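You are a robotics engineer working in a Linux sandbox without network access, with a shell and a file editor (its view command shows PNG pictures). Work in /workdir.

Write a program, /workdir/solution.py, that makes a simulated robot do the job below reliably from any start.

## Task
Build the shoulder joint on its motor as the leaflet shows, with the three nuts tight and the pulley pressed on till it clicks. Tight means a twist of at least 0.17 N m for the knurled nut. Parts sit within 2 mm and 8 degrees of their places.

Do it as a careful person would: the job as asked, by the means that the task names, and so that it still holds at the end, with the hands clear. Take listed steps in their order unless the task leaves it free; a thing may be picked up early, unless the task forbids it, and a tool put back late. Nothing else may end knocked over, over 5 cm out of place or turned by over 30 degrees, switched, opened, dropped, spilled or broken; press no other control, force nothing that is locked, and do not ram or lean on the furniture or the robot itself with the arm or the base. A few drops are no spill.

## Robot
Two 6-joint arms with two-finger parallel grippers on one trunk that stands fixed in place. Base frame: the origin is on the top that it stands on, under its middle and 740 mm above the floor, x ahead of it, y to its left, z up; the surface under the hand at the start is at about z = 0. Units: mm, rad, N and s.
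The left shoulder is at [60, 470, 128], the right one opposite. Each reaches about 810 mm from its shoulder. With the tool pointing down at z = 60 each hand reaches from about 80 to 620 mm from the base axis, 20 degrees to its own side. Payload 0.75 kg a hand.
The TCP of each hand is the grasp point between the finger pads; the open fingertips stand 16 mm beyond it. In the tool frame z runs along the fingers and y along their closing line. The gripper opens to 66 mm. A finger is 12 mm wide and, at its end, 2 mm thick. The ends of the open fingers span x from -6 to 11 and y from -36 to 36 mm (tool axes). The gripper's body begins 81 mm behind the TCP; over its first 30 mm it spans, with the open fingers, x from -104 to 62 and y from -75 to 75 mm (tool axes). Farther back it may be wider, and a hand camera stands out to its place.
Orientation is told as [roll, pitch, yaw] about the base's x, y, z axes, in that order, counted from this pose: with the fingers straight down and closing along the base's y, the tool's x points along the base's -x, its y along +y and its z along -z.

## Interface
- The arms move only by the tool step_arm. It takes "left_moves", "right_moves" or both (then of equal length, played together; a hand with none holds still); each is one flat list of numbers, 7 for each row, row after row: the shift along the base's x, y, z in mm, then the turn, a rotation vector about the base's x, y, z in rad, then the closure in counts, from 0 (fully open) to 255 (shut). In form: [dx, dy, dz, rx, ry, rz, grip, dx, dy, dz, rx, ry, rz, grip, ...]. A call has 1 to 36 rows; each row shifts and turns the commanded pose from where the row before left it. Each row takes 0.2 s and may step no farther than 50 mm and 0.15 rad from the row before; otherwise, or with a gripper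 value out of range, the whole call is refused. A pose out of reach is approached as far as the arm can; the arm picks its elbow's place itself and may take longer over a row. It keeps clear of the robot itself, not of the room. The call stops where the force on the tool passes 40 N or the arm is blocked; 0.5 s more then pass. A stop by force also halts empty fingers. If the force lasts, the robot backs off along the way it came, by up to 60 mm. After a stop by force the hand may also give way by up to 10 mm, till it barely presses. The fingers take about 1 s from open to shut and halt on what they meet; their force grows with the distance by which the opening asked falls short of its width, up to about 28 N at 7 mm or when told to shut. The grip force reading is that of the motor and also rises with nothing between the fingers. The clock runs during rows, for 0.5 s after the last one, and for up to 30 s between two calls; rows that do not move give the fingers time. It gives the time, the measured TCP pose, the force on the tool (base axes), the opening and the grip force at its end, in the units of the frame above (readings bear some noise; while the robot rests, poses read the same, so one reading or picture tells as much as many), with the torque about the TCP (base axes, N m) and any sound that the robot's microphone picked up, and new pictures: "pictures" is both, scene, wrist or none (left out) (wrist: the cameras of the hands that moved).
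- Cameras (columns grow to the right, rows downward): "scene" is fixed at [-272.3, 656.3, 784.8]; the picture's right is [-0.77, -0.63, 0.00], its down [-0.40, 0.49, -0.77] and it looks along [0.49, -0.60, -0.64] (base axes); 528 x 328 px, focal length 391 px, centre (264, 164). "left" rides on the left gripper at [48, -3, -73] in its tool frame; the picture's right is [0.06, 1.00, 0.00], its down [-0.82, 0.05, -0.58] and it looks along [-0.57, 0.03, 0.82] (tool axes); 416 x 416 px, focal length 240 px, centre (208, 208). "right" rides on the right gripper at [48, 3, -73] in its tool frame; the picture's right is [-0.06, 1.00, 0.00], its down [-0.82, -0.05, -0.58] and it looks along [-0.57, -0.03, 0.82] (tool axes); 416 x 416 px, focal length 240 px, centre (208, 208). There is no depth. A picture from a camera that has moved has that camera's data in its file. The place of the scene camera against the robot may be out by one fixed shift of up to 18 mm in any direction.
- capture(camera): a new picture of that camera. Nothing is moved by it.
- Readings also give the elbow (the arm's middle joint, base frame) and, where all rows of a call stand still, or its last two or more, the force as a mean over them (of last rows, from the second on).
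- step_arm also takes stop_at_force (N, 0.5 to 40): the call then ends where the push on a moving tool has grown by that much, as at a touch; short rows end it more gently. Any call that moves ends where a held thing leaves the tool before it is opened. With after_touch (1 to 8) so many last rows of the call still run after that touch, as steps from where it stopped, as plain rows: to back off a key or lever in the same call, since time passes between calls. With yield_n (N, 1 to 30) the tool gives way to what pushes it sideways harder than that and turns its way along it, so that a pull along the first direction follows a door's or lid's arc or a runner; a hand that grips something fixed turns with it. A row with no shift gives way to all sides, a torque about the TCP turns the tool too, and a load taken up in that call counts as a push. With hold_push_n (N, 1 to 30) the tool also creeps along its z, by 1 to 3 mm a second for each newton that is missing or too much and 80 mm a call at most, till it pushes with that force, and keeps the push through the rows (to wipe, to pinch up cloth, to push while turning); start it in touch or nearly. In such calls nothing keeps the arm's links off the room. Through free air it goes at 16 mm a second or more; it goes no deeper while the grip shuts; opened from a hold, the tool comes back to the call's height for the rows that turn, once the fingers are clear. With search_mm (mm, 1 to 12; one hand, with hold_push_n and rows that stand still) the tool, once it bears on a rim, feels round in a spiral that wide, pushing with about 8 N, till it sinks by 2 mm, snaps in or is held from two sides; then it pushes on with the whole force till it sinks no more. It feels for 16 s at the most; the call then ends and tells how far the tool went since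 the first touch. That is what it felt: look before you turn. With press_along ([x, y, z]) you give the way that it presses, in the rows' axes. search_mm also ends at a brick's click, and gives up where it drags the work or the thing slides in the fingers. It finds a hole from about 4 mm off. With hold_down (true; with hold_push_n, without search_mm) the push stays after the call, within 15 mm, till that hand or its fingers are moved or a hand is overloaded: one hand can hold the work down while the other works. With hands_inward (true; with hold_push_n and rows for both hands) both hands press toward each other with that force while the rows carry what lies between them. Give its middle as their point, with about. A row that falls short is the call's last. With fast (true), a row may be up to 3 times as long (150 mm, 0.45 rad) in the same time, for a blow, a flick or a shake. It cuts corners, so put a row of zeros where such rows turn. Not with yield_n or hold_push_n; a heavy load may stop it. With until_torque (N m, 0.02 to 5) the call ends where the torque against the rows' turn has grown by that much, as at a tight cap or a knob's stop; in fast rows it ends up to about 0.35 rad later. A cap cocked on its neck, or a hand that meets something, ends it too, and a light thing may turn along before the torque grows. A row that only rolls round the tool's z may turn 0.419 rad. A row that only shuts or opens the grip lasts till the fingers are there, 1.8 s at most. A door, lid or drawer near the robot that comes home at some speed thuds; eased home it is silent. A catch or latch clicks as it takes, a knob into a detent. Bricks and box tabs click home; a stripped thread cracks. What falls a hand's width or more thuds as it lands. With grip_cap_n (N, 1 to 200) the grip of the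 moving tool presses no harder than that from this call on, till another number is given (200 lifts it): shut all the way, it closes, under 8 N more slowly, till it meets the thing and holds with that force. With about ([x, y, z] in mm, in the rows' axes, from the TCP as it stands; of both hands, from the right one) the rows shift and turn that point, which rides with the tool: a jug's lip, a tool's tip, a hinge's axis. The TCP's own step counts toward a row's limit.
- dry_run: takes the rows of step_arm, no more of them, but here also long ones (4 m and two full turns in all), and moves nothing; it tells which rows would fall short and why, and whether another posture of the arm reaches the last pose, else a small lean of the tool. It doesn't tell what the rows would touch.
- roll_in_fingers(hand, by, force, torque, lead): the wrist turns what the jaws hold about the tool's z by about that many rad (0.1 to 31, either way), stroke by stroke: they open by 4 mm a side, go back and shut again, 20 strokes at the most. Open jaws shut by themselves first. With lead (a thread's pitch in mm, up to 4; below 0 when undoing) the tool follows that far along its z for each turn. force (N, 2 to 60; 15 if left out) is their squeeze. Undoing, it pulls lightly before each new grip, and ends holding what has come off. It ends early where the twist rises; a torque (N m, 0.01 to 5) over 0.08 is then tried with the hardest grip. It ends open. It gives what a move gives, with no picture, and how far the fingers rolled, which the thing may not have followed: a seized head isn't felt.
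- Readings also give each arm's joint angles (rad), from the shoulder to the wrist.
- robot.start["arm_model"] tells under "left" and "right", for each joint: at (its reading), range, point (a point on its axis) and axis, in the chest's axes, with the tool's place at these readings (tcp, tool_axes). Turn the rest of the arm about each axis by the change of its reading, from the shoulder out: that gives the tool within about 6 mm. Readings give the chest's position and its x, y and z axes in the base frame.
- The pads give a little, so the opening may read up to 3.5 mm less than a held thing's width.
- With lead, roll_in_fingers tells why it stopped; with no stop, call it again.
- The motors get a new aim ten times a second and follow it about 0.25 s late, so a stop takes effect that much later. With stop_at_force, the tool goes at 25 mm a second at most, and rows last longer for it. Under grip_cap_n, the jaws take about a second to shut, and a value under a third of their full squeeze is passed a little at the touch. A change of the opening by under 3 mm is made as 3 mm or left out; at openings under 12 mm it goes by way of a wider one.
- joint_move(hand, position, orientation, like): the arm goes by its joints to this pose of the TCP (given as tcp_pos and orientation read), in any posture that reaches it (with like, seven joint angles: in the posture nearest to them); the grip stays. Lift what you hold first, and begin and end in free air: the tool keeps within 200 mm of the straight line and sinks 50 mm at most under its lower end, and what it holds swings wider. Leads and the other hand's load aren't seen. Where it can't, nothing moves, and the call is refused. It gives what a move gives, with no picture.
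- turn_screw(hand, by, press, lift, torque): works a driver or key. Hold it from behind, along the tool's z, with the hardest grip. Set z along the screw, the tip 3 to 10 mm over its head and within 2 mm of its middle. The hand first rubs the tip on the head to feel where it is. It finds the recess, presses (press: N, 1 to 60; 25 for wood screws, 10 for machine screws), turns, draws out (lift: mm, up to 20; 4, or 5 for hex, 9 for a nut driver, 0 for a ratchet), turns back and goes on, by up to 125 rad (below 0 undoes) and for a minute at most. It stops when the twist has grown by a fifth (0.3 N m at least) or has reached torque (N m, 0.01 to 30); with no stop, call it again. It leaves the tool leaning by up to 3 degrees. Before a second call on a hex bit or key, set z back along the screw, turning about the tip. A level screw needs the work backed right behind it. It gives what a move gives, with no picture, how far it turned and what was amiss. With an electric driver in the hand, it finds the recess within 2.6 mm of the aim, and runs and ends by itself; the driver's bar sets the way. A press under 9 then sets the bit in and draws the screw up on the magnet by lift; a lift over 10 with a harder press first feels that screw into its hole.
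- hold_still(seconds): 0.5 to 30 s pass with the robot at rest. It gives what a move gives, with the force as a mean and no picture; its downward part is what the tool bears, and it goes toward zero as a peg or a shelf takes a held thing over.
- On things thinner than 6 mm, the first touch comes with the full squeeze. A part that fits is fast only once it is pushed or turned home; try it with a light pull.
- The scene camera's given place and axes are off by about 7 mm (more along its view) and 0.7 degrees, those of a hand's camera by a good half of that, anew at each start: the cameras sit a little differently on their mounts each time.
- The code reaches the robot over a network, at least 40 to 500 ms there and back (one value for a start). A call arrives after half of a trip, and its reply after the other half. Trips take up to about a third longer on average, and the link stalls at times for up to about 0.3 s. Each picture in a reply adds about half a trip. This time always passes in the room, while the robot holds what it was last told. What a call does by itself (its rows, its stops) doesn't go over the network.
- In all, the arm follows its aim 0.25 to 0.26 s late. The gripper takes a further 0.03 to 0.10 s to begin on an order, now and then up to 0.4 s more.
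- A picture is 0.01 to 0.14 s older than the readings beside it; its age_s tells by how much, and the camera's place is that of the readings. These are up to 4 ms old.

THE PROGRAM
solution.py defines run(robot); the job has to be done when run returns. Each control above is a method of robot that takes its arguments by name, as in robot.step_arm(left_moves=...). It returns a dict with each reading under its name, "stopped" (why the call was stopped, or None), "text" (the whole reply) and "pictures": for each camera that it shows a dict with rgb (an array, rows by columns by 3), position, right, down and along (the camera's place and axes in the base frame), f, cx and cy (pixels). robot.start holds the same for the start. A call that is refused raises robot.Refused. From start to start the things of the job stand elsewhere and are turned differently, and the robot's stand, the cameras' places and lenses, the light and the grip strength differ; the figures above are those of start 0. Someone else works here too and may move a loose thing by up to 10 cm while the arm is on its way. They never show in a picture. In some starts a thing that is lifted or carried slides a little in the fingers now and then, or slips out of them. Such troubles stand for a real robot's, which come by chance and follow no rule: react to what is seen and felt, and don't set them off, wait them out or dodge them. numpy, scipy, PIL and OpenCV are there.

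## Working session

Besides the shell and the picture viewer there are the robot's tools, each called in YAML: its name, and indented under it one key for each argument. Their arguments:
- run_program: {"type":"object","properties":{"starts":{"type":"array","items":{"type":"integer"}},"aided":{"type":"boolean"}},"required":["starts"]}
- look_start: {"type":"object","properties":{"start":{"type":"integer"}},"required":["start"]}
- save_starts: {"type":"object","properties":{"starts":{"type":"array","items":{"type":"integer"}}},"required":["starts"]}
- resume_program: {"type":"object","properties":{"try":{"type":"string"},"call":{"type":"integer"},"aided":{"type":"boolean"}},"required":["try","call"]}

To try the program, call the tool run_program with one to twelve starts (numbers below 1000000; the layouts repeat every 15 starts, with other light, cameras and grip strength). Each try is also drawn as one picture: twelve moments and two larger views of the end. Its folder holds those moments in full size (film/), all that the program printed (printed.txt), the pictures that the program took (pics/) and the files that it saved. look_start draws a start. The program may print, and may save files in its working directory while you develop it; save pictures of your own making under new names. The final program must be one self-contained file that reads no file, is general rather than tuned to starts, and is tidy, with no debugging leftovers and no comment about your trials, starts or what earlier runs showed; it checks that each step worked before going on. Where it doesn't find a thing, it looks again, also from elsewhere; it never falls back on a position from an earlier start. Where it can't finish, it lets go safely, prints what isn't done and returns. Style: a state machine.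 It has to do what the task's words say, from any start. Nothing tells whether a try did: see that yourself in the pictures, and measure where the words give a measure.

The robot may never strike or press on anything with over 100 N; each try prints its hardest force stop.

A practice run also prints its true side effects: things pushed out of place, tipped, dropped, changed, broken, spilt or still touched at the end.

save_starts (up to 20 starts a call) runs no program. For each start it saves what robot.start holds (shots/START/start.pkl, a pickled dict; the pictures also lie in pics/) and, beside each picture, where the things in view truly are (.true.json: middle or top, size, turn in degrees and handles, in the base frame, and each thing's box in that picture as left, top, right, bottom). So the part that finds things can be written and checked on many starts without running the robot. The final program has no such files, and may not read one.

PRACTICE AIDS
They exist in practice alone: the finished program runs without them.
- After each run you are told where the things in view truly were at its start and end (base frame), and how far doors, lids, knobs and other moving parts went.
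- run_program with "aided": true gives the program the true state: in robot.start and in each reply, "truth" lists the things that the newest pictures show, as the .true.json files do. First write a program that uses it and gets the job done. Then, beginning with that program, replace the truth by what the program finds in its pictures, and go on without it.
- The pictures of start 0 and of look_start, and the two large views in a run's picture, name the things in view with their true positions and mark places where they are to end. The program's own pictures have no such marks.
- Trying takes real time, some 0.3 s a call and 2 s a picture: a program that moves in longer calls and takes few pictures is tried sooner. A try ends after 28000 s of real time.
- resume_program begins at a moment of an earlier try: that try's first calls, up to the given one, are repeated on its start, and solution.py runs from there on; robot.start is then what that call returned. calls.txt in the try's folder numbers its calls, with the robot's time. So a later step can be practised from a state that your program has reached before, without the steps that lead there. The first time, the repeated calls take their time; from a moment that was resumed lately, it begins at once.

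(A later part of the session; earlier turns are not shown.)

```bash
mkdir -p /workdir/dev; cd /workdir/dev; cat > xlib.py <<'EOF'
import numpy as np, pickle, json
from scipy.spatial.transform import Rotation as Rot
R0=np.diag([-1.,1.,-1.])
def ori(rpy): return Rot.from_euler('xyz',rpy).as_matrix()@R0
def rpy_of(R): return Rot.from_matrix(R@R0.T).as_euler('xyz')
LOG=[]
class X:
    def __init__(s,robot):
        s.r=robot; s.last=robot.start; s.grip={'left':0,'right':0}
        s.cmd={h:s.pose(h) for h in('left','right')}
    def pose(s,h): return np.array(s.last[h+'_tcp_pos'],float),ori(s.last[h+'_orientation'])
    def log(s,tag,r,h=None):
        s.last={**s.last,**r}
        d={k:v for k,v in r.items()}
        d['tag']=tag; d['cmd']={k:(v[0].copy(),v[1].copy()) for k,v in s.cmd.items()}
        LOG.append(d)
        if h: print(len(LOG)-1,tag,'t',r.get('t'),'cmd',s.cmd[h][0].round(1),rpy_of(s.cmd[h][1]).round(3),'pos',r.get(h+'_tcp_pos'),r.get(h+'_orientation'),'F',r.get(h+'_ft_force'),'gap',r.get(h+'_finger_gap'),r.get('stopped'))
        return r
    def go(s,h,p=None,R=None,grip=None,step=40,rstep=.13,still=1,tag='go',**kw):
        p0,Rc=s.cmd[h]
        p=p0 if p is None else np.array(p,float); R=Rc if R is None else R
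        if grip is not None: s.grip[h]=grip
        rv=Rot.from_matrix(R@Rc.T).as_rotvec(); d=p-p0
        n=max(1,int(np.ceil(max(np.linalg.norm(d)/step,np.linalg.norm(rv)/rstep))))
        rows=[[*(d/n),*(rv/n),s.grip[h]]]*n+[[0,0,0,0,0,0,s.grip[h]]]*still
        s.cmd[h]=(p,R)
        pics=kw.pop('pictures',None)
        while rows:
            k=dict(kw)
            if pics and len(rows)<=36: k['pictures']=pics
            r=s.r.step_arm(**{h+'_moves':[float(x) for row in rows[:36] for x in row]},**k); rows=rows[36:]
        return s.log(tag,r,h)
    def save(s): pickle.dump(LOG,open('log.pkl','wb'))
EOF
cat > e1.py <<'EOF'
def run(robot):
    x=X(robot)
    print(robot.start.keys())
    try:
        h='left'
        x.go(h,[330,400,260])
        x.go(h)
        x.go(h)
        r=x.go(h,[300,200,260],ori([0,-0.6,0]),pictures='both')
        print(r['text']); print(r.keys())
        for z,xx in ((235,490),(165,450),(95,410)):
            for y in (130,50,-30,-110):
                x.go(h,[xx-0.07*(109-y),y,z],ori([0,-0.75,-0.07]),pictures='wrist',still=2)
            x.go(h,[xx-30,130,z],ori([0,-0.75,-0.07]))
        x.go(h,[300,200,260],ori([0,0,0]),pictures='both')
    finally:
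        x.save()
EOF
cat xlib.py e1.py > ../solution.py
```

```text
(no output)
```

run_program:
  starts: [0]
  aided: true

```text
start 0: the program ran to its end; ended at 33 s after 20 calls; force stops 0; side effects: none; picture: runs/003_start0/film.png
truly, at the start (base frame, mm): shoulder motor middle [174.0, -16.0, 43.0], turned -85.0 degrees; brass roller middle [-9.0, 258.0, 19.0], turned -76.0 degrees; brass roller middle [4.0, 210.0, 19.0], turned -76.0 degrees; brass roller middle [16.0, 162.0, 19.0], turned -76.0 degrees; brass roller middle [29.0, 113.0, 19.0], turned -76.0 degrees; brass roller middle [40.0, 271.0, 19.0], turned -76.0 degrees; brass roller middle [52.0, 222.0, 19.0], turned -76.0 degrees; spacer sleeve middle [65.0, 174.0, 23.0], turned -76.0 degrees; spacer sleeve middle [77.0, 126.0, 23.0], turned -76.0 degrees; spacer sleeve middle [88.0, 283.0, 23.0], turned -76.0 degrees; nylon washer middle [126.0, 138.0, 17.0], turned -76.0 degrees; orange cam middle [286.0, 122.0, 5.0], turned -99.0 degrees; orange lobed disc middle [89.0, -174.0, 5.0], turned -96.0 degrees; blue cam middle [188.0, 218.0, 5.0], turned -83.0 degrees; blue lobed disc middle [174.0, -147.0, 5.0], turned -102.0 degrees; output hub middle [-11.0, -253.0, 27.0], turned -86.0 degrees
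truly, at the end (base frame, mm): shoulder motor middle [174.0, -16.0, 43.0], turned -85.0 degrees; brass roller middle [-9.0, 258.0, 19.0], turned -76.0 degrees; brass roller middle [4.0, 210.0, 19.0], turned -76.0 degrees; brass roller middle [16.0, 162.0, 19.0], turned -76.0 degrees; brass roller middle [29.0, 113.0, 19.0], turned -76.0 degrees; brass roller middle [40.0, 271.0, 19.0], turned -76.0 degrees; brass roller middle [52.0, 222.0, 19.0], turned -76.0 degrees; spacer sleeve middle [65.0, 174.0, 23.0], turned -76.0 degrees; spacer sleeve middle [77.0, 126.0, 23.0], turned -76.0 degrees; spacer sleeve middle [88.0, 283.0, 23.0], turned -76.0 degrees; nylon washer middle [126.0, 138.0, 17.0], turned -76.0 degrees; orange cam middle [286.0, 122.0, 5.0], turned -99.0 degrees; orange lobed disc middle [89.0, -174.0, 5.0], turned -96.0 degrees; blue cam middle [188.0, 218.0, 5.0], turned -83.0 degrees; blue lobed disc middle [174.0, -147.0, 5.0], turned -102.0 degrees; output hub middle [-11.0, -253.0, 27.0], turned -86.0 degrees
 angles', 'left_elbow', 'right_tcp_pos', 'right_orientation', 'right_ft_force', 'right_ft_torque', 'right_finger_gap', 'right_gripper_force', 'right_joint angles', 'right_elbow', "left joints allow a turn about the tool's z of", 'chest position', 'chest axes', 'truth', 'pictures'])
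4 go t 7.8 cmd [491.5 130.  235. ] [ 0.   -0.75 -0.07] pos [488.7, 130.3, 227.5] [0.018, -0.747, -0.084] F [-5.9, 6.9, -3.4] gap 66.0 None
5 go t 9.4 cmd [485.9  50.  235. ] [ 0.   -0.75 -0.07] pos [485.0, 50.6, 226.8] [0.023, -0.747, -0.084] F [-7.0, 10.5, -3.7] gap 66.0 None
6 go t 10.8 cmd [480.3 -30.  235. ] [ 0.   -0.75 -0.07] pos [483.0, -11.4, 226.4] [0.019, -0.754, -0.08] F [0.4, 0.2, 0.4] gap 66.0 None
7 go t 11.6 cmd [ 474.7 -110.   235. ] [ 0.   -0.75 -0.07] pos [482.6, -11.1, 226.7] [0.026, -0.752, -0.084] F [-2.8, 4.6, -0.4] gap 66.0 None
8 go t 14.0 cmd [460. 130. 235.] [ 0.   -0.75 -0.07] pos [465.4, 228.9, 225.9] [0.019, -0.745, -0.08] F [5.3, -5.9, 1.9] gap 66.0 None
9 go t 15.4 cmd [451.5 130.  165. ] [ 0.   -0.75 -0.07] pos [457.2, 233.5, 165.3] [0.008, -0.759, -0.068] F [2.3, 0.0, 3.2] gap 66.0 None
10 go t 17.1 cmd [445.9  50.  165. ] [ 0.   -0.75 -0.07] pos [448.8, 155.1, 158.4] [0.023, -0.749, -0.082] F [-4.3, 6.0, -0.6] gap 66.0 None
11 go t 18.7 cmd [440.3 -30.  165. ] [ 0.   -0.75 -0.07] pos [444.7, 75.3, 158.1] [0.028, -0.752, -0.086] F [-4.9, 8.8, -1.2] gap 66.0 None
12 go t 20.4 cmd [ 434.7 -110.   165. ] [ 0.   -0.75 -0.07] pos [438.9, -5.8, 157.2] [0.026, -0.754, -0.084] F [-5.9, 11.4, -2.8] gap 66.0 None
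13 go t 22.6 cmd [420. 130. 165.] [ 0.   -0.75 -0.07] pos [425.5, 228.4, 159.0] [0.023, -0.749, -0.082] F [4.6, -5.8, 0.1] gap 66.0 None
14 go t 24.0 cmd [411.5 130.   95. ] [ 0.   -0.75 -0.07] pos [417.2, 231.7, 95.9] [0.005, -0.761, -0.07] F [0.5, -1.1, 3.5] gap 66.0 None
15 go t 25.7 cmd [405.9  50.   95. ] [ 0.   -0.75 -0.07] pos [408.2, 154.4, 90.4] [0.021, -0.752, -0.084] F [-3.6, 5.9, 0.5] gap 66.0 None
16 go t 27.3 cmd [400.3 -30.   95. ] [ 0.   -0.75 -0.07] pos [403.5, 75.1, 88.3] [0.017, -0.754, -0.079] F [-3.6, 7.5, -1.0] gap 66.0 None
17 go t 29.0 cmd [ 394.7 -110.    95. ] [ 0.   -0.75 -0.07] pos [400.0, -5.2, 86.8] [0.023, -0.752, -0.081] F [-3.9, 10.0, 0.6] gap 66.0 None
18 go t 31.3 cmd [380. 130.  95.] [ 0.   -0.75 -0.07] pos [382.2, 230.7, 90.3] [0.019, -0.749, -0.085] F [3.5, -6.2, -2.0] gap 66.0 None
19 go t 33.4 cmd [300. 200. 260.] [0. 0. 0.] pos [301.7, 300.9, 257.3] [0.012, -0.002, -0.001] F [-3.9, 1.4, -4.5] gap 66.0 None
```

```bash
cd /workdir/runs/003_start0; ls . pics film | head -100; head -c 5000 printed.txt; cat calls.txt | cut -c1-250
```

```text
.:
calls.txt
film
film.png
log.pkl
pics
printed.txt
solution.py

film:
00_0s.png
01_6s.png
02_6s.png
03_11s.png
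04_17s.png
05_17s.png
06_23s.png
07_23s.png
08_29s.png
09_33s.png
10_33s.png
11_33s.png

pics:
000_left.json
000_left.png
000_right.json
000_right.png
000_scene.json
000_scene.png
004_left.json
004_left.png
004_scene.json
004_scene.png
005_left.json
005_left.png
006_left.json
006_left.png
007_left.json
007_left.png
009_left.json
009_left.png
011_left.json
011_left.png
012_left.json
012_left.png
014_left.json
014_left.png
015_left.json
015_left.png
018_left.json
018_left.png
019_left.json
019_left.png
020_left.json
020_left.png
021_left.json
021_left.png
024_left.json
024_left.png
024_scene.json
024_scene.png
dict_keys(['stopped', 'text', 't', 'left_tcp_pos', 'left_orientation', 'left_ft_force', 'left_ft_torque', 'left_finger_gap', 'left_gripper_force', 'left_joint angles', 'left_elbow', 'right_tcp_pos', 'right_orientation', 'right_ft_force', 'right_ft_torque', 'right_finger_gap', 'right_gripper_force', 'right_joint angles', 'right_elbow', 'chest position', 'chest axes', 'truth', 'pictures', 'arm_model'])
0 go t 1.5 cmd [330. 400. 260.] [0.002 0.017 0.002] pos [330.0, 402.0, 256.5] [0.007, 0.028, 0.002] F [0.2, 1.1, -4.1] gap 66.0 None
1 go t 2.5 cmd [330. 400. 260.] [0.002 0.017 0.002] pos [330.1, 401.9, 256.8] [0.007, 0.028, 0.002] F [0.2, 0.7, -4.3] gap 66.0 None
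2 go t 3.5 cmd [330. 400. 260.] [0.002 0.017 0.002] pos [330.1, 401.8, 257.0] [0.007, 0.026, 0.002] F [0.9, 0.8, -3.6] gap 66.0 None
3 go t 5.5 cmd [300. 200. 260.] [ 0.  -0.6  0. ] pos [299.4, 203.6, 256.6] [0.025, -0.6, -0.016] F [-2.3, 5.3, -3.0] gap 66.0 None
t: 5.5
left_tcp_pos: [299.4, 203.6, 256.6]
left_orientation: [0.025, -0.6, -0.016]
left_ft_force: [-2.3, 5.3, -3.0]
left_ft_torque: [0.1, 0.15, 0.0]
left_finger_gap: 66.0
left_gripper_force: 0.0
left_joint angles: [1.131, -0.202, 0.0, 1.815, -0.565, 1.307, 1.211]
left_elbow: [59.0, 472.0, 434.2]
right_tcp_pos: [275.5, -353.4, 356.5]
right_orientation: [-0.005, 0.012, 0.003]
right_ft_force: [0.0, -0.2, 0.4]
right_ft_torque: [-0.08, 0.05, -0.03]
right_finger_gap: 66.0
right_gripper_force: 0.0
right_joint angles: [0.494, -0.279, 0.0, 1.428, 0.002, 2.007, 0.492]
right_elbow: [37.0, -482.0, 432.9]
left joints allow a turn about the tool's z of: [4.189, -1.745]
chest position: [0.3, -0.2, 128.0]
chest axes: [[1.0, 0.0, 0.0], [0.0, 1.0, 0.0], [0.0, 0.0, 1.0]]
dict_keys(['stopped', 'text', 't', 'left_tcp_pos', 'left_orientation', 'left_ft_force', 'left_ft_torque', 'left_finger_gap', 'left_gripper_force', 'left_joint angles', 'left_elbow', 'right_tcp_pos', 'right_orientation', 'right_ft_force', 'right_ft_torque', 'right_finger_gap', 'right_gripper_force', 'right_joint angles', 'right_elbow', "left joints allow a turn about the tool's z of", 'chest position', 'chest axes', 'truth', 'pictures'])
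4 go t 7.8 cmd [491.5 130.  235. ] [ 0.   -0.75 -0.07] pos [488.7, 130.3, 227.5] [0.018, -0.747, -0.084] F [-5.9, 6.9, -3.4] gap 66.0 None
5 go t 9.4 cmd [485.9  50.  235. ] [ 0.   -0.75 -0.07] pos [485.0, 50.6, 226.8] [0.023, -0.747, -0.084] F [-7.0, 10.5, -3.7] gap 66.0 None
6 go t 10.8 cmd [480.3 -30.  235. ] [ 0.   -0.75 -0.07] pos [483.0, -11.4, 226.4] [0.019, -0.754, -0.08] F [0.4, 0.2, 0.4] gap 66.0 None
7 go t 11.6 cmd [ 474.7 -110.   235. ] [ 0.   -0.75 -0.07] pos [482.6, -11.1, 226.7] [0.026, -0.752, -0.084] F [-2.8, 4.6, -0.4] gap 66.0 None
8 go t 14.0 cmd [460. 130. 235.] [ 0.   -0.75 -0.07] pos [465.4, 228.9, 225.9] [0.019, -0.745, -0.08] F [5.3, -5.9, 1.9] gap 66.0 None
9 go t 15.4 cmd [451.5 130.  165. ] [ 0.   -0.75 -0.07] pos [457.2, 233.5, 165.3] [0.008, -0.759, -0.068] F [2.3, 0.0, 3.2] gap 66.0 None
10 go t 17.1 cmd [445.9  50.  165. ] [ 0.   -0.75 -0.07] pos [448.8, 155.1, 158.4] [0.023, -0.749, -0.082] F [-4.3, 6.0, -0.6] gap 66.0 None
11 go t 18.7 cmd [440.3 -30.  165. ] [ 0.   -0.75 -0.07] pos [444.7, 75.3, 158.1] [0.028, -0.752, -0.086] F [-4.9, 8.8, -1.2] gap 66.0 None
12 go t 20.4 cmd [ 434.7 -110.   165. ] [ 0.   -0.75 -0.07] pos [438.9, -5.8, 157.2] [0.026, -0.754, -0.084] F [-5.9, 11.4, -2.8] gap 66.0 None
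13 go t 22.6 cmd [420. 130. 165.] [ 0.   -0.75 -0.07] pos [425.5, 228.4, 159.0] [0.023, -0.749, -0.082] F [4.6, -5.8, 0.1] gap 66.0 None
14 go t 24.0 cmd [411.5 130.   95. ] [ 0.   -0.75 -0.07] pos [417.2, 231.7, 95.9] [0.005, -0.761, -0.07] F [0.5, -1.1, 3.5] gap 66.0 None
15 go t 25.7 cmd [405.9  50.   95. ] [ 0.   -0.75 -0.07] pos [408.2, 154.4, 90.4] [0.021, -0.752, -0.084] F [-3.6, 5.9, 0.5] gap 66.0 None
16 go t 27.3 cmd [400.3 -30.   95. ] [ 0.   -0.75 -0.07] pos [403.5, 75.1, 88.3] [0.017, -0.754, -0.079] F [-3.6, 7.5, -1.0] gap 66.0 None
17 go t 29.0 cmd [ 394.7 -110.    95. ] [ 0.   -0.75 -0.07] pos [400.0, -5.2, 86.8] [0.023, -0.752, -0.081] F [-3.9, 10.0, 0.6] gap 66.0 None
18 go t 31.3 cmd [380. 130.  95.] [ 0.   -0.75 -0.07] pos [382.2, 230.7, 90.3] [0.019, -0.749, -0.085] F [3.5, -6.2, -2.0] gap 66.0 None
19 go t 33.4 cmd [300. 200. 260.] [0. 0. 0.] pos [301.7, 300.9, 257.3] [0.012, -0.002, -0.001] F [-3.9, 1.4, -4.5] gap 66.0 None
1 1.5 s step_arm
2 2.5 s step_arm
3 3.5 s step_arm
4 5.5 s step_arm
5 7.8 s step_arm
6 9.4 s step_arm
7 10.8 s step_arm
8 11.6 s step_arm
9 14.0 s step_arm
10 15.4 s step_arm
11 17.1 s step_arm
12 18.7 s step_arm
13 20.4 s step_arm
14 22.6 s step_arm
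15 24.0 s step_arm
16 25.7 s step_arm
17 27.3 s step_arm
18 29.0 s step_arm
19 31.3 s step_arm
20 33.4 s step_arm
```

View /workdir/runs/003_start0/film.png

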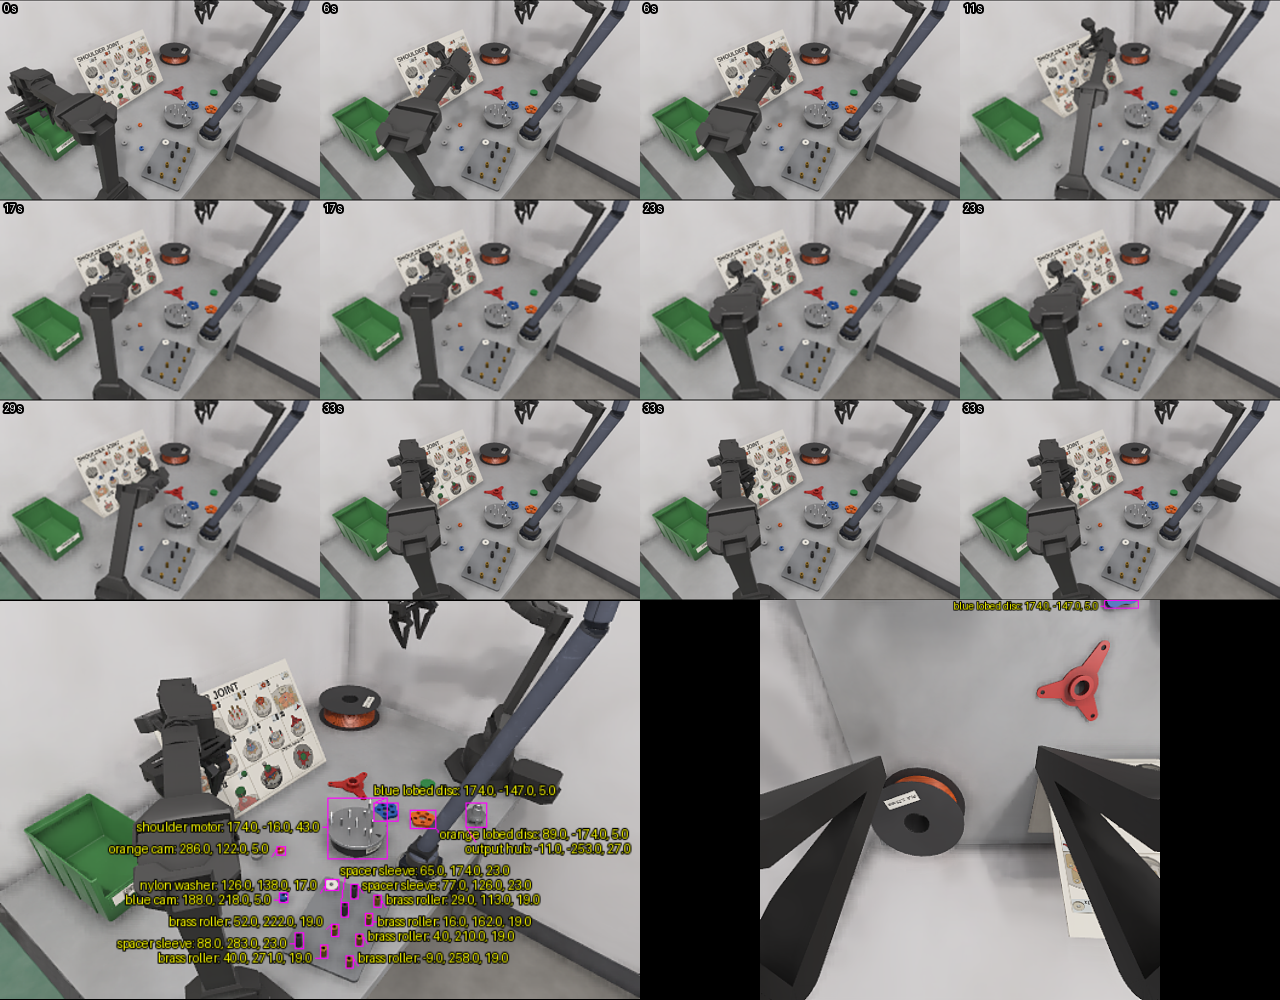

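```bash
cd /workdir; cat > dev/mont.py <<'EOF'
import sys
from PIL import Image, ImageDraw
def mont(files,out,cols=3,scale=1,rot=0,crop=None):
    ims=[]
    for f in files:
        im=Image.open(f).convert('RGB')
        if crop: im=im.crop(crop)
        if rot: im=im.rotate(rot)
        im=im.resize((int(im.width*scale),int(im.height*scale)),Image.LANCZOS)
        ImageDraw.Draw(im).text((3,3),f.split('/')[-1],fill=(255,255,0)); ims.append(im)
    w=max(i.width for i in ims);h=max(i.height for i in ims)
    W=Image.new('RGB',(w*cols,h*((len(ims)+cols-1)//cols)))
    for i,im in enumerate(ims): W.paste(im,((i%cols)*w,(i//cols)*h))
    W.save(out)
if __name__=='__main__':
    import argparse
    a=argparse.ArgumentParser();a.add_argument('out');a.add_argument('files',nargs='+');a.add_argument('-c',type=int,default=3);a.add_argument('-s',type=float,default=1);a.add_argument('-r',type=int,default=0);a.add_argument('--crop')
    a=a.parse_args(); mont(a.files,a.out,a.c,a.s,a.r,tuple(map(int,a.crop.split(','))) if a.crop else None)
EOF
python3 dev/mont.py tmp/m.png runs/003_start0/pics/0{04,05,06,07,11,12,14,15,18,19,20,21}_left.png -c 4 -r 180
```

```text
(no output)
```

View /workdir/tmp/m.png

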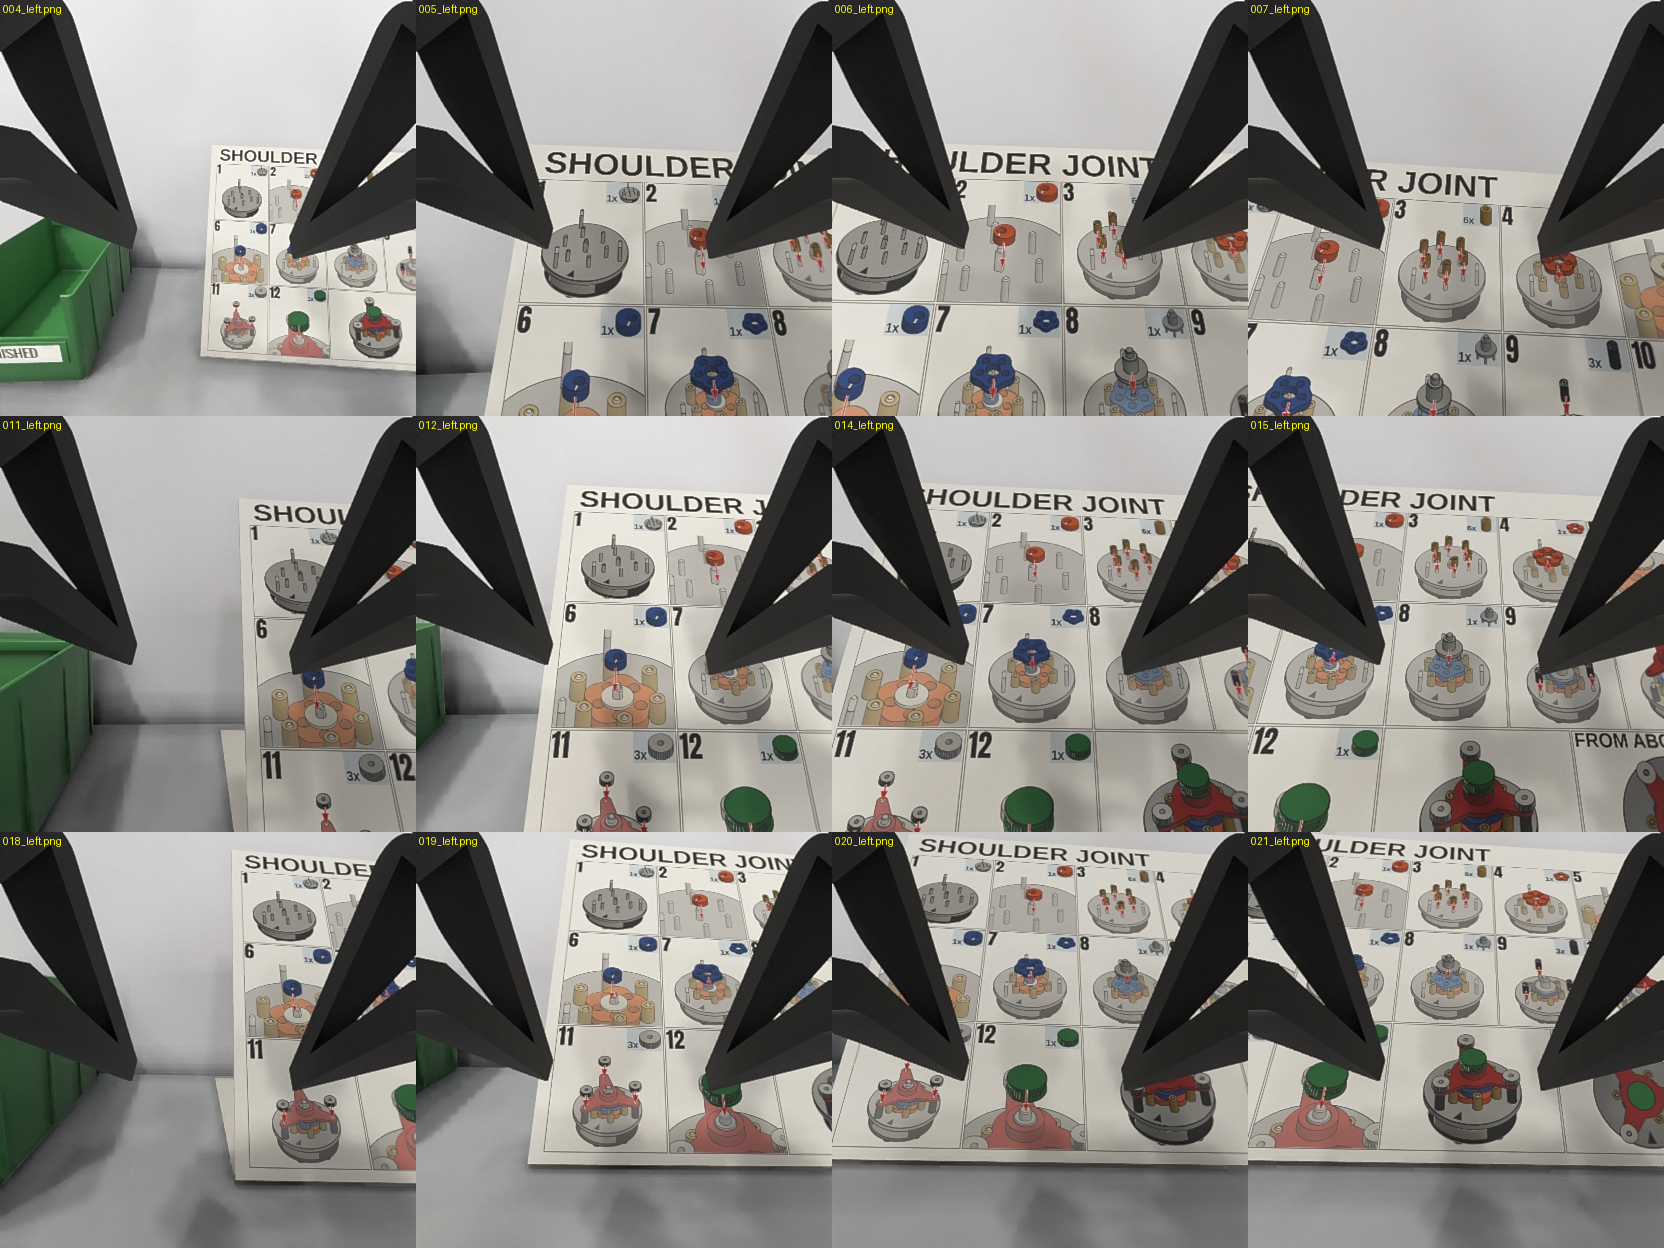

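```bash
cd /workdir/dev; cat >> xlib.py <<'EOF'
CAM={'left':(np.array([48,-3,-73.]),np.array([[.06,1,0],[-.82,.05,-.58],[-.57,.03,.82]])),'right':(np.array([48,3,-73.]),np.array([[-.06,1,0],[-.82,-.05,-.58],[-.57,-.03,.82]]))}
def yawR(yaw,pitch=0): return Rot.from_euler('z',yaw).as_matrix()@Rot.from_euler('y',pitch).as_matrix()@R0
def lookat(h,target,R,dist,uv=(208,170)):
    c,A=CAM[h]; d=A[2]+A[0]*(uv[0]-208)/240+A[1]*(uv[1]-208)/240
    return np.array(target)-R@(c+d*dist)
def scenehit(c,u,v,z=0):
    r=np.array(c['along'])+np.array(c['right'])*(u-c['cx'])/c['f']+np.array(c['down'])*(v-c['cy'])/c['f'];p=np.array(c['position']);return p+r*(z-p[2])/r[2]
EOF
cat > e2.py <<'EOF'
def run(robot):
    x=X(robot)
    c=robot.start['pictures']['scene']
    try:
        h='left'
        x.go(h,[260,300,220],yawR(-0.8))
        def look(h,t,yaw,pitch,dist,tag,uv=(208,170)):
            R=yawR(yaw,pitch); p=lookat(h,t,R,dist,uv)
            x.go(h,p,R,pictures='wrist',still=2,tag=tag)
        def up(h): x.go(h,x.cmd[h][0]*[1,1,0]+[0,0,170])
        n=scenehit(c,635/3,628/3,10)
        for t,tag in ((n,'nut'),([286,122,9],'ocam'),([188,218,9],'bcam'),([126,138,19],'washer'),([52,222,29],'roller'),([88,283,37],'sleeve')):
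            d=np.arctan2(t[1]-470,t[0]-60)
            look(h,t,d,0.0,125 if t[2]<15 else 135,tag); look(h,t,d,0.5,125,tag); up(h)
        m=[174,-16,62]
        look(h,m,-1.35,0,230,'motor');look(h,m,-1.35,0,150,'motor'); look(h,m,-1.35,0.5,150,'motor'); look(h,m,-1.35,-0.4,160,'motor')
        up(h);look(h,m,-0.3,0,160,'motor');look(h,m,-2.3,0,160,'motor'); up(h)
        x.go(h,[260,300,220],yawR(-0.8))
        h='right'
        x.go(h,[230,-300,220],yawR(0.8))
        for t,tag in ((scenehit(c,870/3,450/3,10),'cover'),(scenehit(c,1058/3,455/3,10),'pulley'),([174,-147,9],'bdisc'),([89,-174,9],'odisc'),([-11,-253,50],'hub')):
            d=np.arctan2(t[1]+470,t[0]-60)
            look(h,t,d,0.0,135,tag); look(h,t,d,0.5,130,tag); 
            if tag in('hub','pulley'): look(h,np.array(t)*[1,1,0.5],d,-0.5,145,tag)
            up(h)
        x.go(h,[300,-200,200],yawR(0))
        for z,xx in ((235,500),(165,462),(95,422)):
            for y in (-190,-110):
                x.go(h,[xx-0.07*(109-y),y,z],ori([0,-0.6,-0.07]),pictures='wrist',still=2)
            x.go(h,[xx-40,-190,z],ori([0,-0.6,-0.07]))
    finally:
        x.save()
EOF
cat xlib.py e2.py > ../solution.py
```

```text
(no output)
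```

run_program:
  starts: [0]
  aided: true

```text
start 0: the program ran to its end; ended at 99 s after 56 calls; force stops 4, the hardest at 67 N; side effects: none; picture: runs/004_start0/film.png
truly, at the start (base frame, mm): shoulder motor middle [174.0, -16.0, 43.0], turned -85.0 degrees; brass roller middle [-9.0, 258.0, 19.0], turned -76.0 degrees; brass roller middle [4.0, 210.0, 19.0], turned -76.0 degrees; brass roller middle [16.0, 162.0, 19.0], turned -76.0 degrees; brass roller middle [29.0, 113.0, 19.0], turned -76.0 degrees; brass roller middle [40.0, 271.0, 19.0], turned -76.0 degrees; brass roller middle [52.0, 222.0, 19.0], turned -76.0 degrees; spacer sleeve middle [65.0, 174.0, 23.0], turned -76.0 degrees; spacer sleeve middle [77.0, 126.0, 23.0], turned -76.0 degrees; spacer sleeve middle [88.0, 283.0, 23.0], turned -76.0 degrees; nylon washer middle [126.0, 138.0, 17.0], turned -76.0 degrees; orange cam middle [286.0, 122.0, 5.0], turned -99.0 degrees; orange lobed disc middle [89.0, -174.0, 5.0], turned -96.0 degrees; blue cam middle [188.0, 218.0, 5.0], turned -83.0 degrees; blue lobed disc middle [174.0, -147.0, 5.0], turned -102.0 degrees; output hub middle [-11.0, -253.0, 27.0], turned -86.0 degrees
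truly, at the end (base frame, mm): shoulder motor middle [174.0, -16.0, 43.0], turned -85.0 degrees; brass roller middle [-9.0, 258.0, 19.0], turned -76.0 degrees; brass roller middle [4.0, 210.0, 19.0], turned -76.0 degrees; brass roller middle [16.0, 162.0, 19.0], turned -76.0 degrees; brass roller middle [29.0, 113.0, 19.0], turned -76.0 degrees; brass roller middle [40.0, 271.0, 19.0], turned -76.0 degrees; brass roller middle [52.0, 222.0, 19.0], turned -76.0 degrees; spacer sleeve middle [65.0, 174.0, 23.0], turned -76.0 degrees; spacer sleeve middle [77.0, 126.0, 23.0], turned -76.0 degrees; spacer sleeve middle [88.0, 283.0, 23.0], turned -76.0 degrees; nylon washer middle [126.0, 138.0, 17.0], turned -76.0 degrees; orange cam middle [286.0, 122.0, 5.0], turned -99.0 degrees; orange lobed disc middle [89.0, -174.0, 5.0], turned -96.0 degrees; blue cam middle [188.0, 218.0, 5.0], turned -83.0 degrees; blue lobed disc middle [174.0, -147.0, 5.0], turned -102.0 degrees; output hub middle [-11.0, -253.0, 27.0], turned -86.0 degrees
4.3, 124.8] [-0.026, 0.624, 1.431] F [-1.0, -0.4, -3.9] gap 66.0 None
42 hub t 82.1 cmd [  -7.4 -263.9  100.1] [0.    0.    1.887] pos [-26.3, -360.7, 63.3] [0.007, 0.138, 1.822] F [-1.3, 4.2, 0.6] gap 66.0 None
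43 hub t 83.9 cmd [ -15.1 -239.9   94.4] [0.    0.5   1.887] pos [-33.0, -339.5, 56.8] [-0.042, 0.632, 1.805] F [1.2, -4.4, 0.2] gap 66.0 None
44 hub t 85.6 cmd [   2.  -293.2   69.4] [ 0.    -0.5    1.887] pos [-25.8, -359.9, 47.2] [0.0, 0.18, 1.822] F [-0.9, 5.1, -0.4] gap 66.0 None
45 go t 86.8 cmd [   2.  -293.2  170. ] [ 0.    -0.5    1.887] pos [-26.1, -358.5, 77.6] [-0.002, 0.173, 1.827] F [-0.2, 0.1, 2.4] gap 66.0 stopped in row 3 (right hand): the force on the tool passed its limit at 40 N (the readings are from after the stop); the commanded pose is now the measured one
46 go t 87.8 cmd [ 300. -200.  200.] [0. 0. 0.] pos [-7.4, -352.1, 78.3] [0.028, 0.198, 1.71] F [-2.7, 3.2, 0.1] gap 66.0 None
47 go t 88.6 cmd [ 479.1 -190.   235. ] [ 0.   -0.6  -0.07] pos [-7.2, -352.2, 78.3] [0.028, 0.198, 1.71] F [-3.4, 3.3, -0.2] gap 66.0 None
48 go t 90.2 cmd [ 484.7 -110.   235. ] [ 0.   -0.6  -0.07] pos [1.3, -277.9, 76.3] [0.028, 0.211, 1.705] F [0.4, -5.7, -1.2] gap 66.0 None
49 go t 91.7 cmd [ 460. -190.  235.] [ 0.   -0.6  -0.07] pos [-23.4, -352.7, 76.8] [0.026, 0.201, 1.707] F [-0.7, 4.4, -0.2] gap 66.0 None
50 go t 92.5 cmd [ 441.1 -190.   165. ] [ 0.   -0.6  -0.07] pos [-31.8, -354.1, 47.4] [0.028, 0.197, 1.709] F [0.1, 1.3, 1.7] gap 66.0 None
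51 go t 94.1 cmd [ 446.7 -110.   165. ] [ 0.   -0.6  -0.07] pos [-27.2, -277.4, 44.3] [0.026, 0.208, 1.705] F [0.4, -5.4, -0.7] gap 66.0 None
52 go t 95.6 cmd [ 422. -190.  165.] [ 0.   -0.6  -0.07] pos [-51.4, -352.4, 46.3] [0.025, 0.202, 1.707] F [-1.7, 5.2, -0.1] gap 66.0 None
53 go t 96.7 cmd [ 401.1 -190.    95. ] [ 0.   -0.6  -0.07] pos [-61.5, -351.9, 16.6] [0.021, 0.203, 1.707] F [-1.5, -1.5, 4.9] gap 66.0 stopped in row 3 (right hand): the force on the tool passed its limit at 67 N (the readings are from after the stop); the commanded pose is now the measured one
54 go t 97.9 cmd [ 406.7 -110.    95. ] [ 0.   -0.6  -0.07] pos [-60.1, -343.9, 16.1] [0.012, 0.272, 1.684] F [-2.2, 6.2, -0.7] gap 66.0 stopped in row 3 (right hand): the force on the tool passed its limit at 46 N (the readings are from after the stop); the commanded pose is now the measured one
55 go t 99.0 cmd [ 382. -190.   95.] [ 0.   -0.6  -0.07] pos [-67.7, -368.6, 16.7] [0.01, 0.267, 1.693] F [0.4, 10.8, -1.6] gap 66.0 None
```

```bash
cd /workdir; cut -c1-190 runs/004_start0/printed.txt | sed -n 1,46p; ls runs/004_start0/pics/*.png | tr '\n' ' '; python3 -c "
import pickle
L=pickle.load(open('runs/004_start0/log.pkl','rb'))
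for i in (37,38,39,40,41,42,44): print(i,L[i]['text'][:0],[l for l in L[i]['text'].split('\n') if not l.startswith(('left','chest','right_f','right_g'))])
"
```

```text
0 go t 2.3 cmd [260. 300. 220.] [ 0.   0.  -0.8] pos [260.5, 301.6, 219.4] [-0.005, 0.004, -0.794] F [1.1, -0.2, -1.7] gap 66.0 None
1 nut t 4.5 cmd [304.8 178.9  51. ] [ 0.     0.    -0.872] pos [303.7, 185.2, 50.0] [-0.002, 0.003, -0.869] F [-4.8, 5.8, 0.8] gap 66.0 None
2 nut t 6.4 cmd [318.  163.2  49.3] [-0.     0.5   -0.872] pos [318.1, 167.6, 49.3] [0.004, 0.497, -0.868] F [-3.6, 3.6, 1.1] gap 66.0 None
3 go t 8.0 cmd [318.  163.2 170. ] [-0.     0.5   -0.872] pos [319.6, 164.6, 160.0] [0.004, 0.52, -0.865] F [0.3, 1.6, -3.5] gap 66.0 None
4 ocam t 9.8 cmd [282.4 128.   50. ] [ 0.     0.    -0.995] pos [282.7, 130.5, 45.3] [-0.002, 0.014, -0.993] F [5.6, -7.0, -1.5] gap 66.0 None
5 ocam t 11.7 cmd [293.5 110.8  48.3] [ 0.     0.5   -0.995] pos [292.6, 113.6, 47.9] [0.0, 0.499, -0.993] F [-5.8, 9.1, 0.1] gap 66.0 None
6 go t 13.3 cmd [293.5 110.8 170. ] [ 0.     0.5   -0.995] pos [295.0, 109.9, 159.7] [0.0, 0.523, -0.997] F [0.1, 0.1, -4.1] gap 66.0 None
7 bcam t 15.3 cmd [185.  224.4  50. ] [ 0.     0.    -1.101] pos [186.0, 227.7, 50.3] [-0.004, -0.002, -1.098] F [3.8, -5.2, -0.3] gap 66.0 None
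8 bcam t 17.1 cmd [194.3 206.1  48.3] [ 0.     0.5   -1.101] pos [193.4, 209.6, 50.9] [0.0, 0.494, -1.096] F [-2.8, 6.7, 0.4] gap 66.0 None
9 go t 18.8 cmd [194.3 206.1 170. ] [ 0.     0.5   -1.101] pos [194.2, 207.7, 166.0] [-0.002, 0.513, -1.099] F [-0.2, 0.2, -4.9] gap 66.0 None
10 washer t 20.8 cmd [123.8 149.2  69.1] [ 0.     0.    -1.375] pos [124.8, 152.8, 68.2] [-0.007, 0.009, -1.372] F [1.4, -6.5, -1.0] gap 66.0 None
11 washer t 22.6 cmd [128.9 124.8  58.3] [ 0.     0.5   -1.375] pos [129.0, 129.4, 60.1] [-0.002, 0.496, -1.375] F [-1.6, 7.4, 0.7] gap 66.0 None
12 go t 24.1 cmd [128.9 124.8 170. ] [ 0.     0.5   -1.375] pos [129.3, 128.0, 163.4] [-0.002, 0.518, -1.379] F [-0.3, -0.1, -4.1] gap 66.0 None
13 roller t 26.1 cmd [ 52.4 233.4  79.1] [ 0.     0.    -1.603] pos [54.3, 235.6, 82.3] [-0.002, -0.002, -1.599] F [2.0, -6.8, 0.0] gap 66.0 None
14 roller t 27.9 cmd [ 51.8 208.5  68.3] [ 0.     0.5   -1.603] pos [52.8, 212.9, 71.2] [0.002, 0.494, -1.6] F [0.3, 5.8, -0.7] gap 66.0 None
15 go t 29.4 cmd [ 51.8 208.5 170. ] [ 0.     0.5   -1.603] pos [52.5, 210.2, 166.8] [0.0, 0.511, -1.606] F [-0.6, -0.4, -3.6] gap 66.0 None
16 sleeve t 31.4 cmd [ 86.3 294.3  87.1] [ 0.     0.    -1.422] pos [85.5, 294.0, 91.0] [0.0, -0.009, -1.424] F [-1.5, -4.6, 1.2] gap 66.0 None
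17 sleeve t 33.2 cmd [ 90.2 269.7  76.3] [ 0.     0.5   -1.422] pos [90.9, 273.8, 79.5] [0.0, 0.49, -1.426] F [-0.9, 5.5, -0.5] gap 66.0 None
18 go t 34.7 cmd [ 90.2 269.7 170. ] [ 0.     0.5   -1.422] pos [91.2, 271.7, 169.6] [-0.002, 0.511, -1.429] F [-0.5, 0.5, -3.2] gap 66.0 None
19 motor t 37.1 cmd [160.3  35.5 198.7] [ 0.    0.   -1.35] pos [158.4, 38.6, 196.1] [-0.002, 0.01, -1.355] F [-2.3, 8.7, -3.0] gap 66.0 None
20 motor t 38.8 cmd [169.7   1.5 125.8] [ 0.    0.   -1.35] pos [168.2, 2.6, 126.2] [-0.001, 0.002, -1.351] F [-2.0, 2.9, 1.5] gap 66.0 None
21 motor t 40.3 cmd [176.9 -30.5 126.6] [ 0.    0.5  -1.35] pos [173.1, -21.2, 123.2] [-0.003, 0.372, -1.354] F [-3.1, 11.2, -1.0] gap 66.0 None
22 motor t 42.8 cmd [162.7  31.7 120.4] [ 0.   -0.4  -1.35] pos [160.9, 41.1, 114.6] [-0.002, -0.511, -1.354] F [2.3, -8.2, 0.1] gap 66.0 None
23 go t 44.0 cmd [162.7  31.7 170. ] [ 0.   -0.4  -1.35] pos [160.4, 43.9, 159.2] [0.0, -0.501, -1.354] F [-0.3, -1.0, -3.7] gap 66.0 None
24 motor t 46.8 cmd [152.4  -9.9 134.9] [ 0.   0.  -0.3] pos [151.1, 3.9, 130.9] [0.019, -0.136, -0.313] F [-0.6, 10.1, -1.0] gap 66.0 None
25 motor t 51.1 cmd [188.5   1.1 134.9] [ 0.   0.  -2.3] pos [184.9, 13.1, 131.3] [-0.024, -0.129, -2.297] F [-3.7, 9.5, -2.2] gap 66.0 None
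26 go t 52.1 cmd [188.5   1.1 170. ] [ 0.   0.  -2.3] pos [184.8, 12.5, 157.3] [-0.04, -0.122, -2.3] F [-1.4, 1.7, -3.8] gap 66.0 None
27 go t 55.3 cmd [260. 300. 220.] [ 0.   0.  -0.8] pos [260.2, 308.4, 222.0] [-0.007, -0.136, -0.807] F [3.8, -3.8, 2.6] gap 66.0 None
28 go t 57.5 cmd [ 230. -300.  220.] [0.  0.  0.8] pos [229.0, -301.5, 220.2] [0.007, 0.005, 0.791] F [2.8, 1.9, 1.7] gap 66.0 None
29 cover t 59.8 cmd [ 294.7 -184.5   60.1] [0.    0.    0.883] pos [291.4, -190.0, 58.6] [0.007, 0.007, 0.876] F [-4.6, -5.8, -0.7] gap 66.0 None
30 cover t 61.6 cmd [ 310.8 -165.2   54.4] [-0.     0.5    0.883] pos [308.4, -169.7, 52.9] [0.009, 0.503, 0.881] F [-5.5, -7.9, -0.8] gap 66.0 None
31 go t 63.1 cmd [ 310.8 -165.2  170. ] [-0.     0.5    0.883] pos [310.4, -168.1, 157.6] [0.009, 0.527, 0.882] F [0.4, 0.4, -3.8] gap 66.0 None
32 pulley t 65.5 cmd [ 135.4 -307.5   60.1] [0.    0.    1.136] pos [136.7, -310.7, 60.5] [0.007, 0.002, 1.134] F [2.4, 4.1, -0.3] gap 66.0 None
33 pulley t 67.3 cmd [ 146.1 -284.7   54.4] [0.    0.5   1.136] pos [144.5, -290.2, 54.9] [0.009, 0.496, 1.135] F [-1.8, -5.9, 0.3] gap 66.0 None
34 pulley t 69.4 cmd [ 122.2 -335.4   49.4] [ 0.    -0.5    1.136] pos [126.8, -324.8, 47.6] [0.004, -0.154, 1.141] F [0.7, -0.1, -3.6] gap 66.0 stopped in row 8 (right hand): the arm was bl
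35 go t 70.5 cmd [ 122.2 -335.4  170. ] [ 0.    -0.5    1.136] pos [127.7, -328.1, 61.3] [-0.007, -0.092, 1.154] F [0.8, 6.8, -1.1] gap 66.0 stopped in row 3 (right hand): the arm was blocke
36 bdisc t 71.9 cmd [ 170.2 -157.8   59.1] [0.    0.    1.232] pos [144.1, -262.8, 17.7] [-0.002, 0.103, 1.19] F [-0.9, -2.8, 0.9] gap 66.0 stopped in row 4 (right hand): the force on the to
37 bdisc t 73.8 cmd [ 178.7 -134.1   53.4] [0.    0.5   1.232] pos [150.7, -244.4, 13.3] [-0.019, 0.63, 1.185] F [-4.1, -11.5, 6.6] gap 66.0 None
38 go t 75.2 cmd [ 178.7 -134.1  170. ] [0.    0.5   1.232] pos [152.8, -239.4, 122.4] [-0.028, 0.628, 1.173] F [0.8, 0.7, -4.8] gap 66.0 None
39 odisc t 77.2 cmd [  87.9 -185.4   59.1] [0.    0.    1.473] pos [61.7, -288.7, 18.6] [0.0, 0.113, 1.433] F [1.5, 4.2, -0.9] gap 66.0 None
40 odisc t 79.0 cmd [  90.5 -160.3   53.4] [-0.     0.5    1.473] pos [61.9, -273.5, 13.8] [-0.024, 0.635, 1.44] F [-1.4, -11.5, 7.2] gap 65.8 None
41 go t 80.5 cmd [  90.5 -160.3  170. ] [-0.     0.5    1.473] pos [64.5, -264.3, 124.8] [-0.026, 0.624, 1.431] F [-1.0, -0.4, -3.9] gap 66.0 None
42 hub t 82.1 cmd [  -7.4 -263.9  100.1] [0.    0.    1.887] pos [-26.3, -360.7, 63.3] [0.007, 0.138, 1.822] F [-1.3, 4.2, 0.6] gap 66.0 None
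43 hub t 83.9 cmd [ -15.1 -239.9   94.4] [0.    0.5   1.887] pos [-33.0, -339.5, 56.8] [-0.042, 0.632, 1.805] F [1.2, -4.4, 0.2] gap 66.0 None
44 hub t 85.6 cmd [   2.  -293.2   69.4] [ 0.    -0.5    1.887] pos [-25.8, -359.9, 47.2] [0.0, 0.18, 1.822] F [-0.9, 5.1, -0.4] gap 66.0 None
45 go t 86.8 cmd [   2.  -293.2  170. ] [ 0.    -0.5    1.887] pos [-26.1, -358.5, 77.6] [-0.002, 0.173, 1.827] F [-0.2, 0.1, 2.4] gap 66.0 stopped in row 3 (right hand): the force on the to
runs/004_start0/pics/000_left.png runs/004_start0/pics/000_right.png runs/004_start0/pics/000_scene.png runs/004_start0/pics/002_left.png runs/004_start0/pics/003_left.png runs/004_start0/pics/006_left.png runs/004_start0/pics/007_left.png runs/004_start0/pics/010_left.png runs/004_start0/pics/011_left.png runs/004_start0/pics/014_left.png runs/004_start0/pics/015_left.png runs/004_start0/pics/018_left.png runs/004_start0/pics/019_left.png runs/004_start0/pics/022_left.png runs/004_start0/pics/023_left.png runs/004_start0/pics/026_left.png runs/004_start0/pics/027_left.png runs/004_start0/pics/029_left.png runs/004_start0/pics/030_left.png runs/004_start0/pics/033_left.png runs/004_start0/pics/034_left.png runs/004_start0/pics/040_right.png runs/004_start0/pics/041_right.png runs/004_start0/pics/044_right.png runs/004_start0/pics/045_right.png runs/004_start0/pics/046_right.png runs/004_start0/pics/049_right.png runs/004_start0/pics/050_right.png runs/004_start0/pics/053_right.png runs/004_start0/pics/054_right.png runs/004_start0/pics/057_right.png runs/004_start0/pics/058_right.png runs/004_start0/pics/059_right.png runs/004_start0/pics/063_right.png runs/004_start0/pics/064_right.png runs/004_start0/pics/067_right.png runs/004_start0/pics/068_right.png runs/004_start0/pics/070_right.png runs/004_start0/pics/072_right.png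 37  ['t: 73.8', 'right_tcp_pos: [150.7, -244.4, 13.3]', 'right_orientation: [-0.019, 0.63, 1.185]', 'right_mean force: [-3.5, -10.79, 7.33]', 'right_joint angles: [1.197, 0.333, 0.0, 2.049, -0.012, 1.391, 0.01]', 'right_elbow: [115.9, -325.9, 391.7]', "right joints allow a turn about the tool's z of: [2.967, -2.967]", 'hardest press of base, trunk or arm so far: 65 N', 'stops so far: 3, the hardest at 48 N']
38  ['t: 75.2', 'right_tcp_pos: [152.8, -239.4, 122.4]', 'right_orientation: [-0.028, 0.628, 1.173]', 'right_joint angles: [1.199, 0.129, 0.0, 1.906, -0.014, 1.737, 0.019]', 'right_elbow: [95.1, -378.9, 418.0]', "right joints allow a turn about the tool's z of: [2.967, -2.967]", 'hardest press of base, trunk or arm so far: 65 N', 'stops so far: 3, the hardest at 48 N']
39  ['t: 77.2', 'right_tcp_pos: [61.7, -288.7, 18.6]', 'right_orientation: [0.0, 0.113, 1.433]', 'right_mean force: [0.97, 4.82, -1.95]', 'right_joint angles: [1.546, -0.206, 0.0, 2.585, 0.017, 0.878, 0.101]', 'right_elbow: [59.9, -472.9, 433.9]', "right joints allow a turn about the tool's z of: [2.967, -3.142]", 'hardest press of base, trunk or arm so far: 65 N', 'stops so far: 3, the hardest at 48 N']
40  ['t: 79.0', 'right_tcp_pos: [61.9, -273.5, 13.8]', 'right_orientation: [-0.024, 0.635, 1.44]', 'right_mean force: [-1.33, -12.39, 8.78]', 'right_joint angles: [1.532, 0.225, 0.0, 2.232, 0.031, 1.319, 0.066]', 'right_elbow: [65.1, -344.9, 407.0]', "right joints allow a turn about the tool's z of: [2.967, -3.142]", 'hardest press of base, trunk or arm so far: 65 N', 'stops so far: 3, the hardest at 48 N']
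41  ['t: 80.5', 'right_tcp_pos: [64.5, -264.3, 124.8]', 'right_orientation: [-0.026, 0.624, 1.431]', 'right_joint angles: [1.522, -0.005, 0.0, 2.068, 0.028, 1.703, 0.077]', 'right_elbow: [62.9, -412.1, 428.1]', "right joints allow a turn about the tool's z of: [2.967, -3.142]", 'hardest press of base, trunk or arm so far: 65 N', 'stops so far: 3, the hardest at 48 N']
42  ['t: 82.1', 'right_tcp_pos: [-26.3, -360.7, 63.3]', 'right_orientation: [0.007, 0.138, 1.822]', 'right_joint angles: [2.164, -0.494, 0.0, 2.625, 0.058, 1.14, 0.314]', 'right_elbow: [110.1, -545.2, 420.1]', "right hand out of reach, approached as far as the arm can: row 5 (row 5: the arm would meet the robot's body; short by 9.0 mm and 0.035 rad)", "right joints allow a turn about the tool's z of: [0.0, -0.698]", 'hardest press of base, trunk or arm so far: 65 N', 'stops so far: 3, the hardest at 48 N']
44  ['t: 85.6', 'right_tcp_pos: [-25.8, -359.9, 47.2]', 'right_orientation: [0.0, 0.18, 1.822]', 'right_joint angles: [2.152, -0.407, 0.0, 2.635, 0.065, 1.086, 0.293]', 'right_elbow: [95.0, -523.9, 427.0]', "right hand out of reach, approached as far as the arm can: row 5 (row 5: the arm would meet the robot's body; short by 8.0 mm and 0.122 rad)", "right joints allow a turn about the tool's z of: [0.0, -0.524]", 'hardest press of base, trunk or arm so far: 65 N', 'stops so far: 3, the hardest at 48 N']
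```

```bash
cd /workdir; P=runs/004_start0/pics; python3 dev/mont.py tmp/m.png $P/0{02,03,06,07,10,11,14,15,18,19,22,23}_left.png -c 4 -s 2 -r 180 --crop 108,70,308,270;  python3 dev/mont.py tmp/m2.png $P/0{26,27,29,30,33,34}_left.png -c 3 -s 1.5 -r 180 --crop 28,0,388,330
```

```text
(no output)
```

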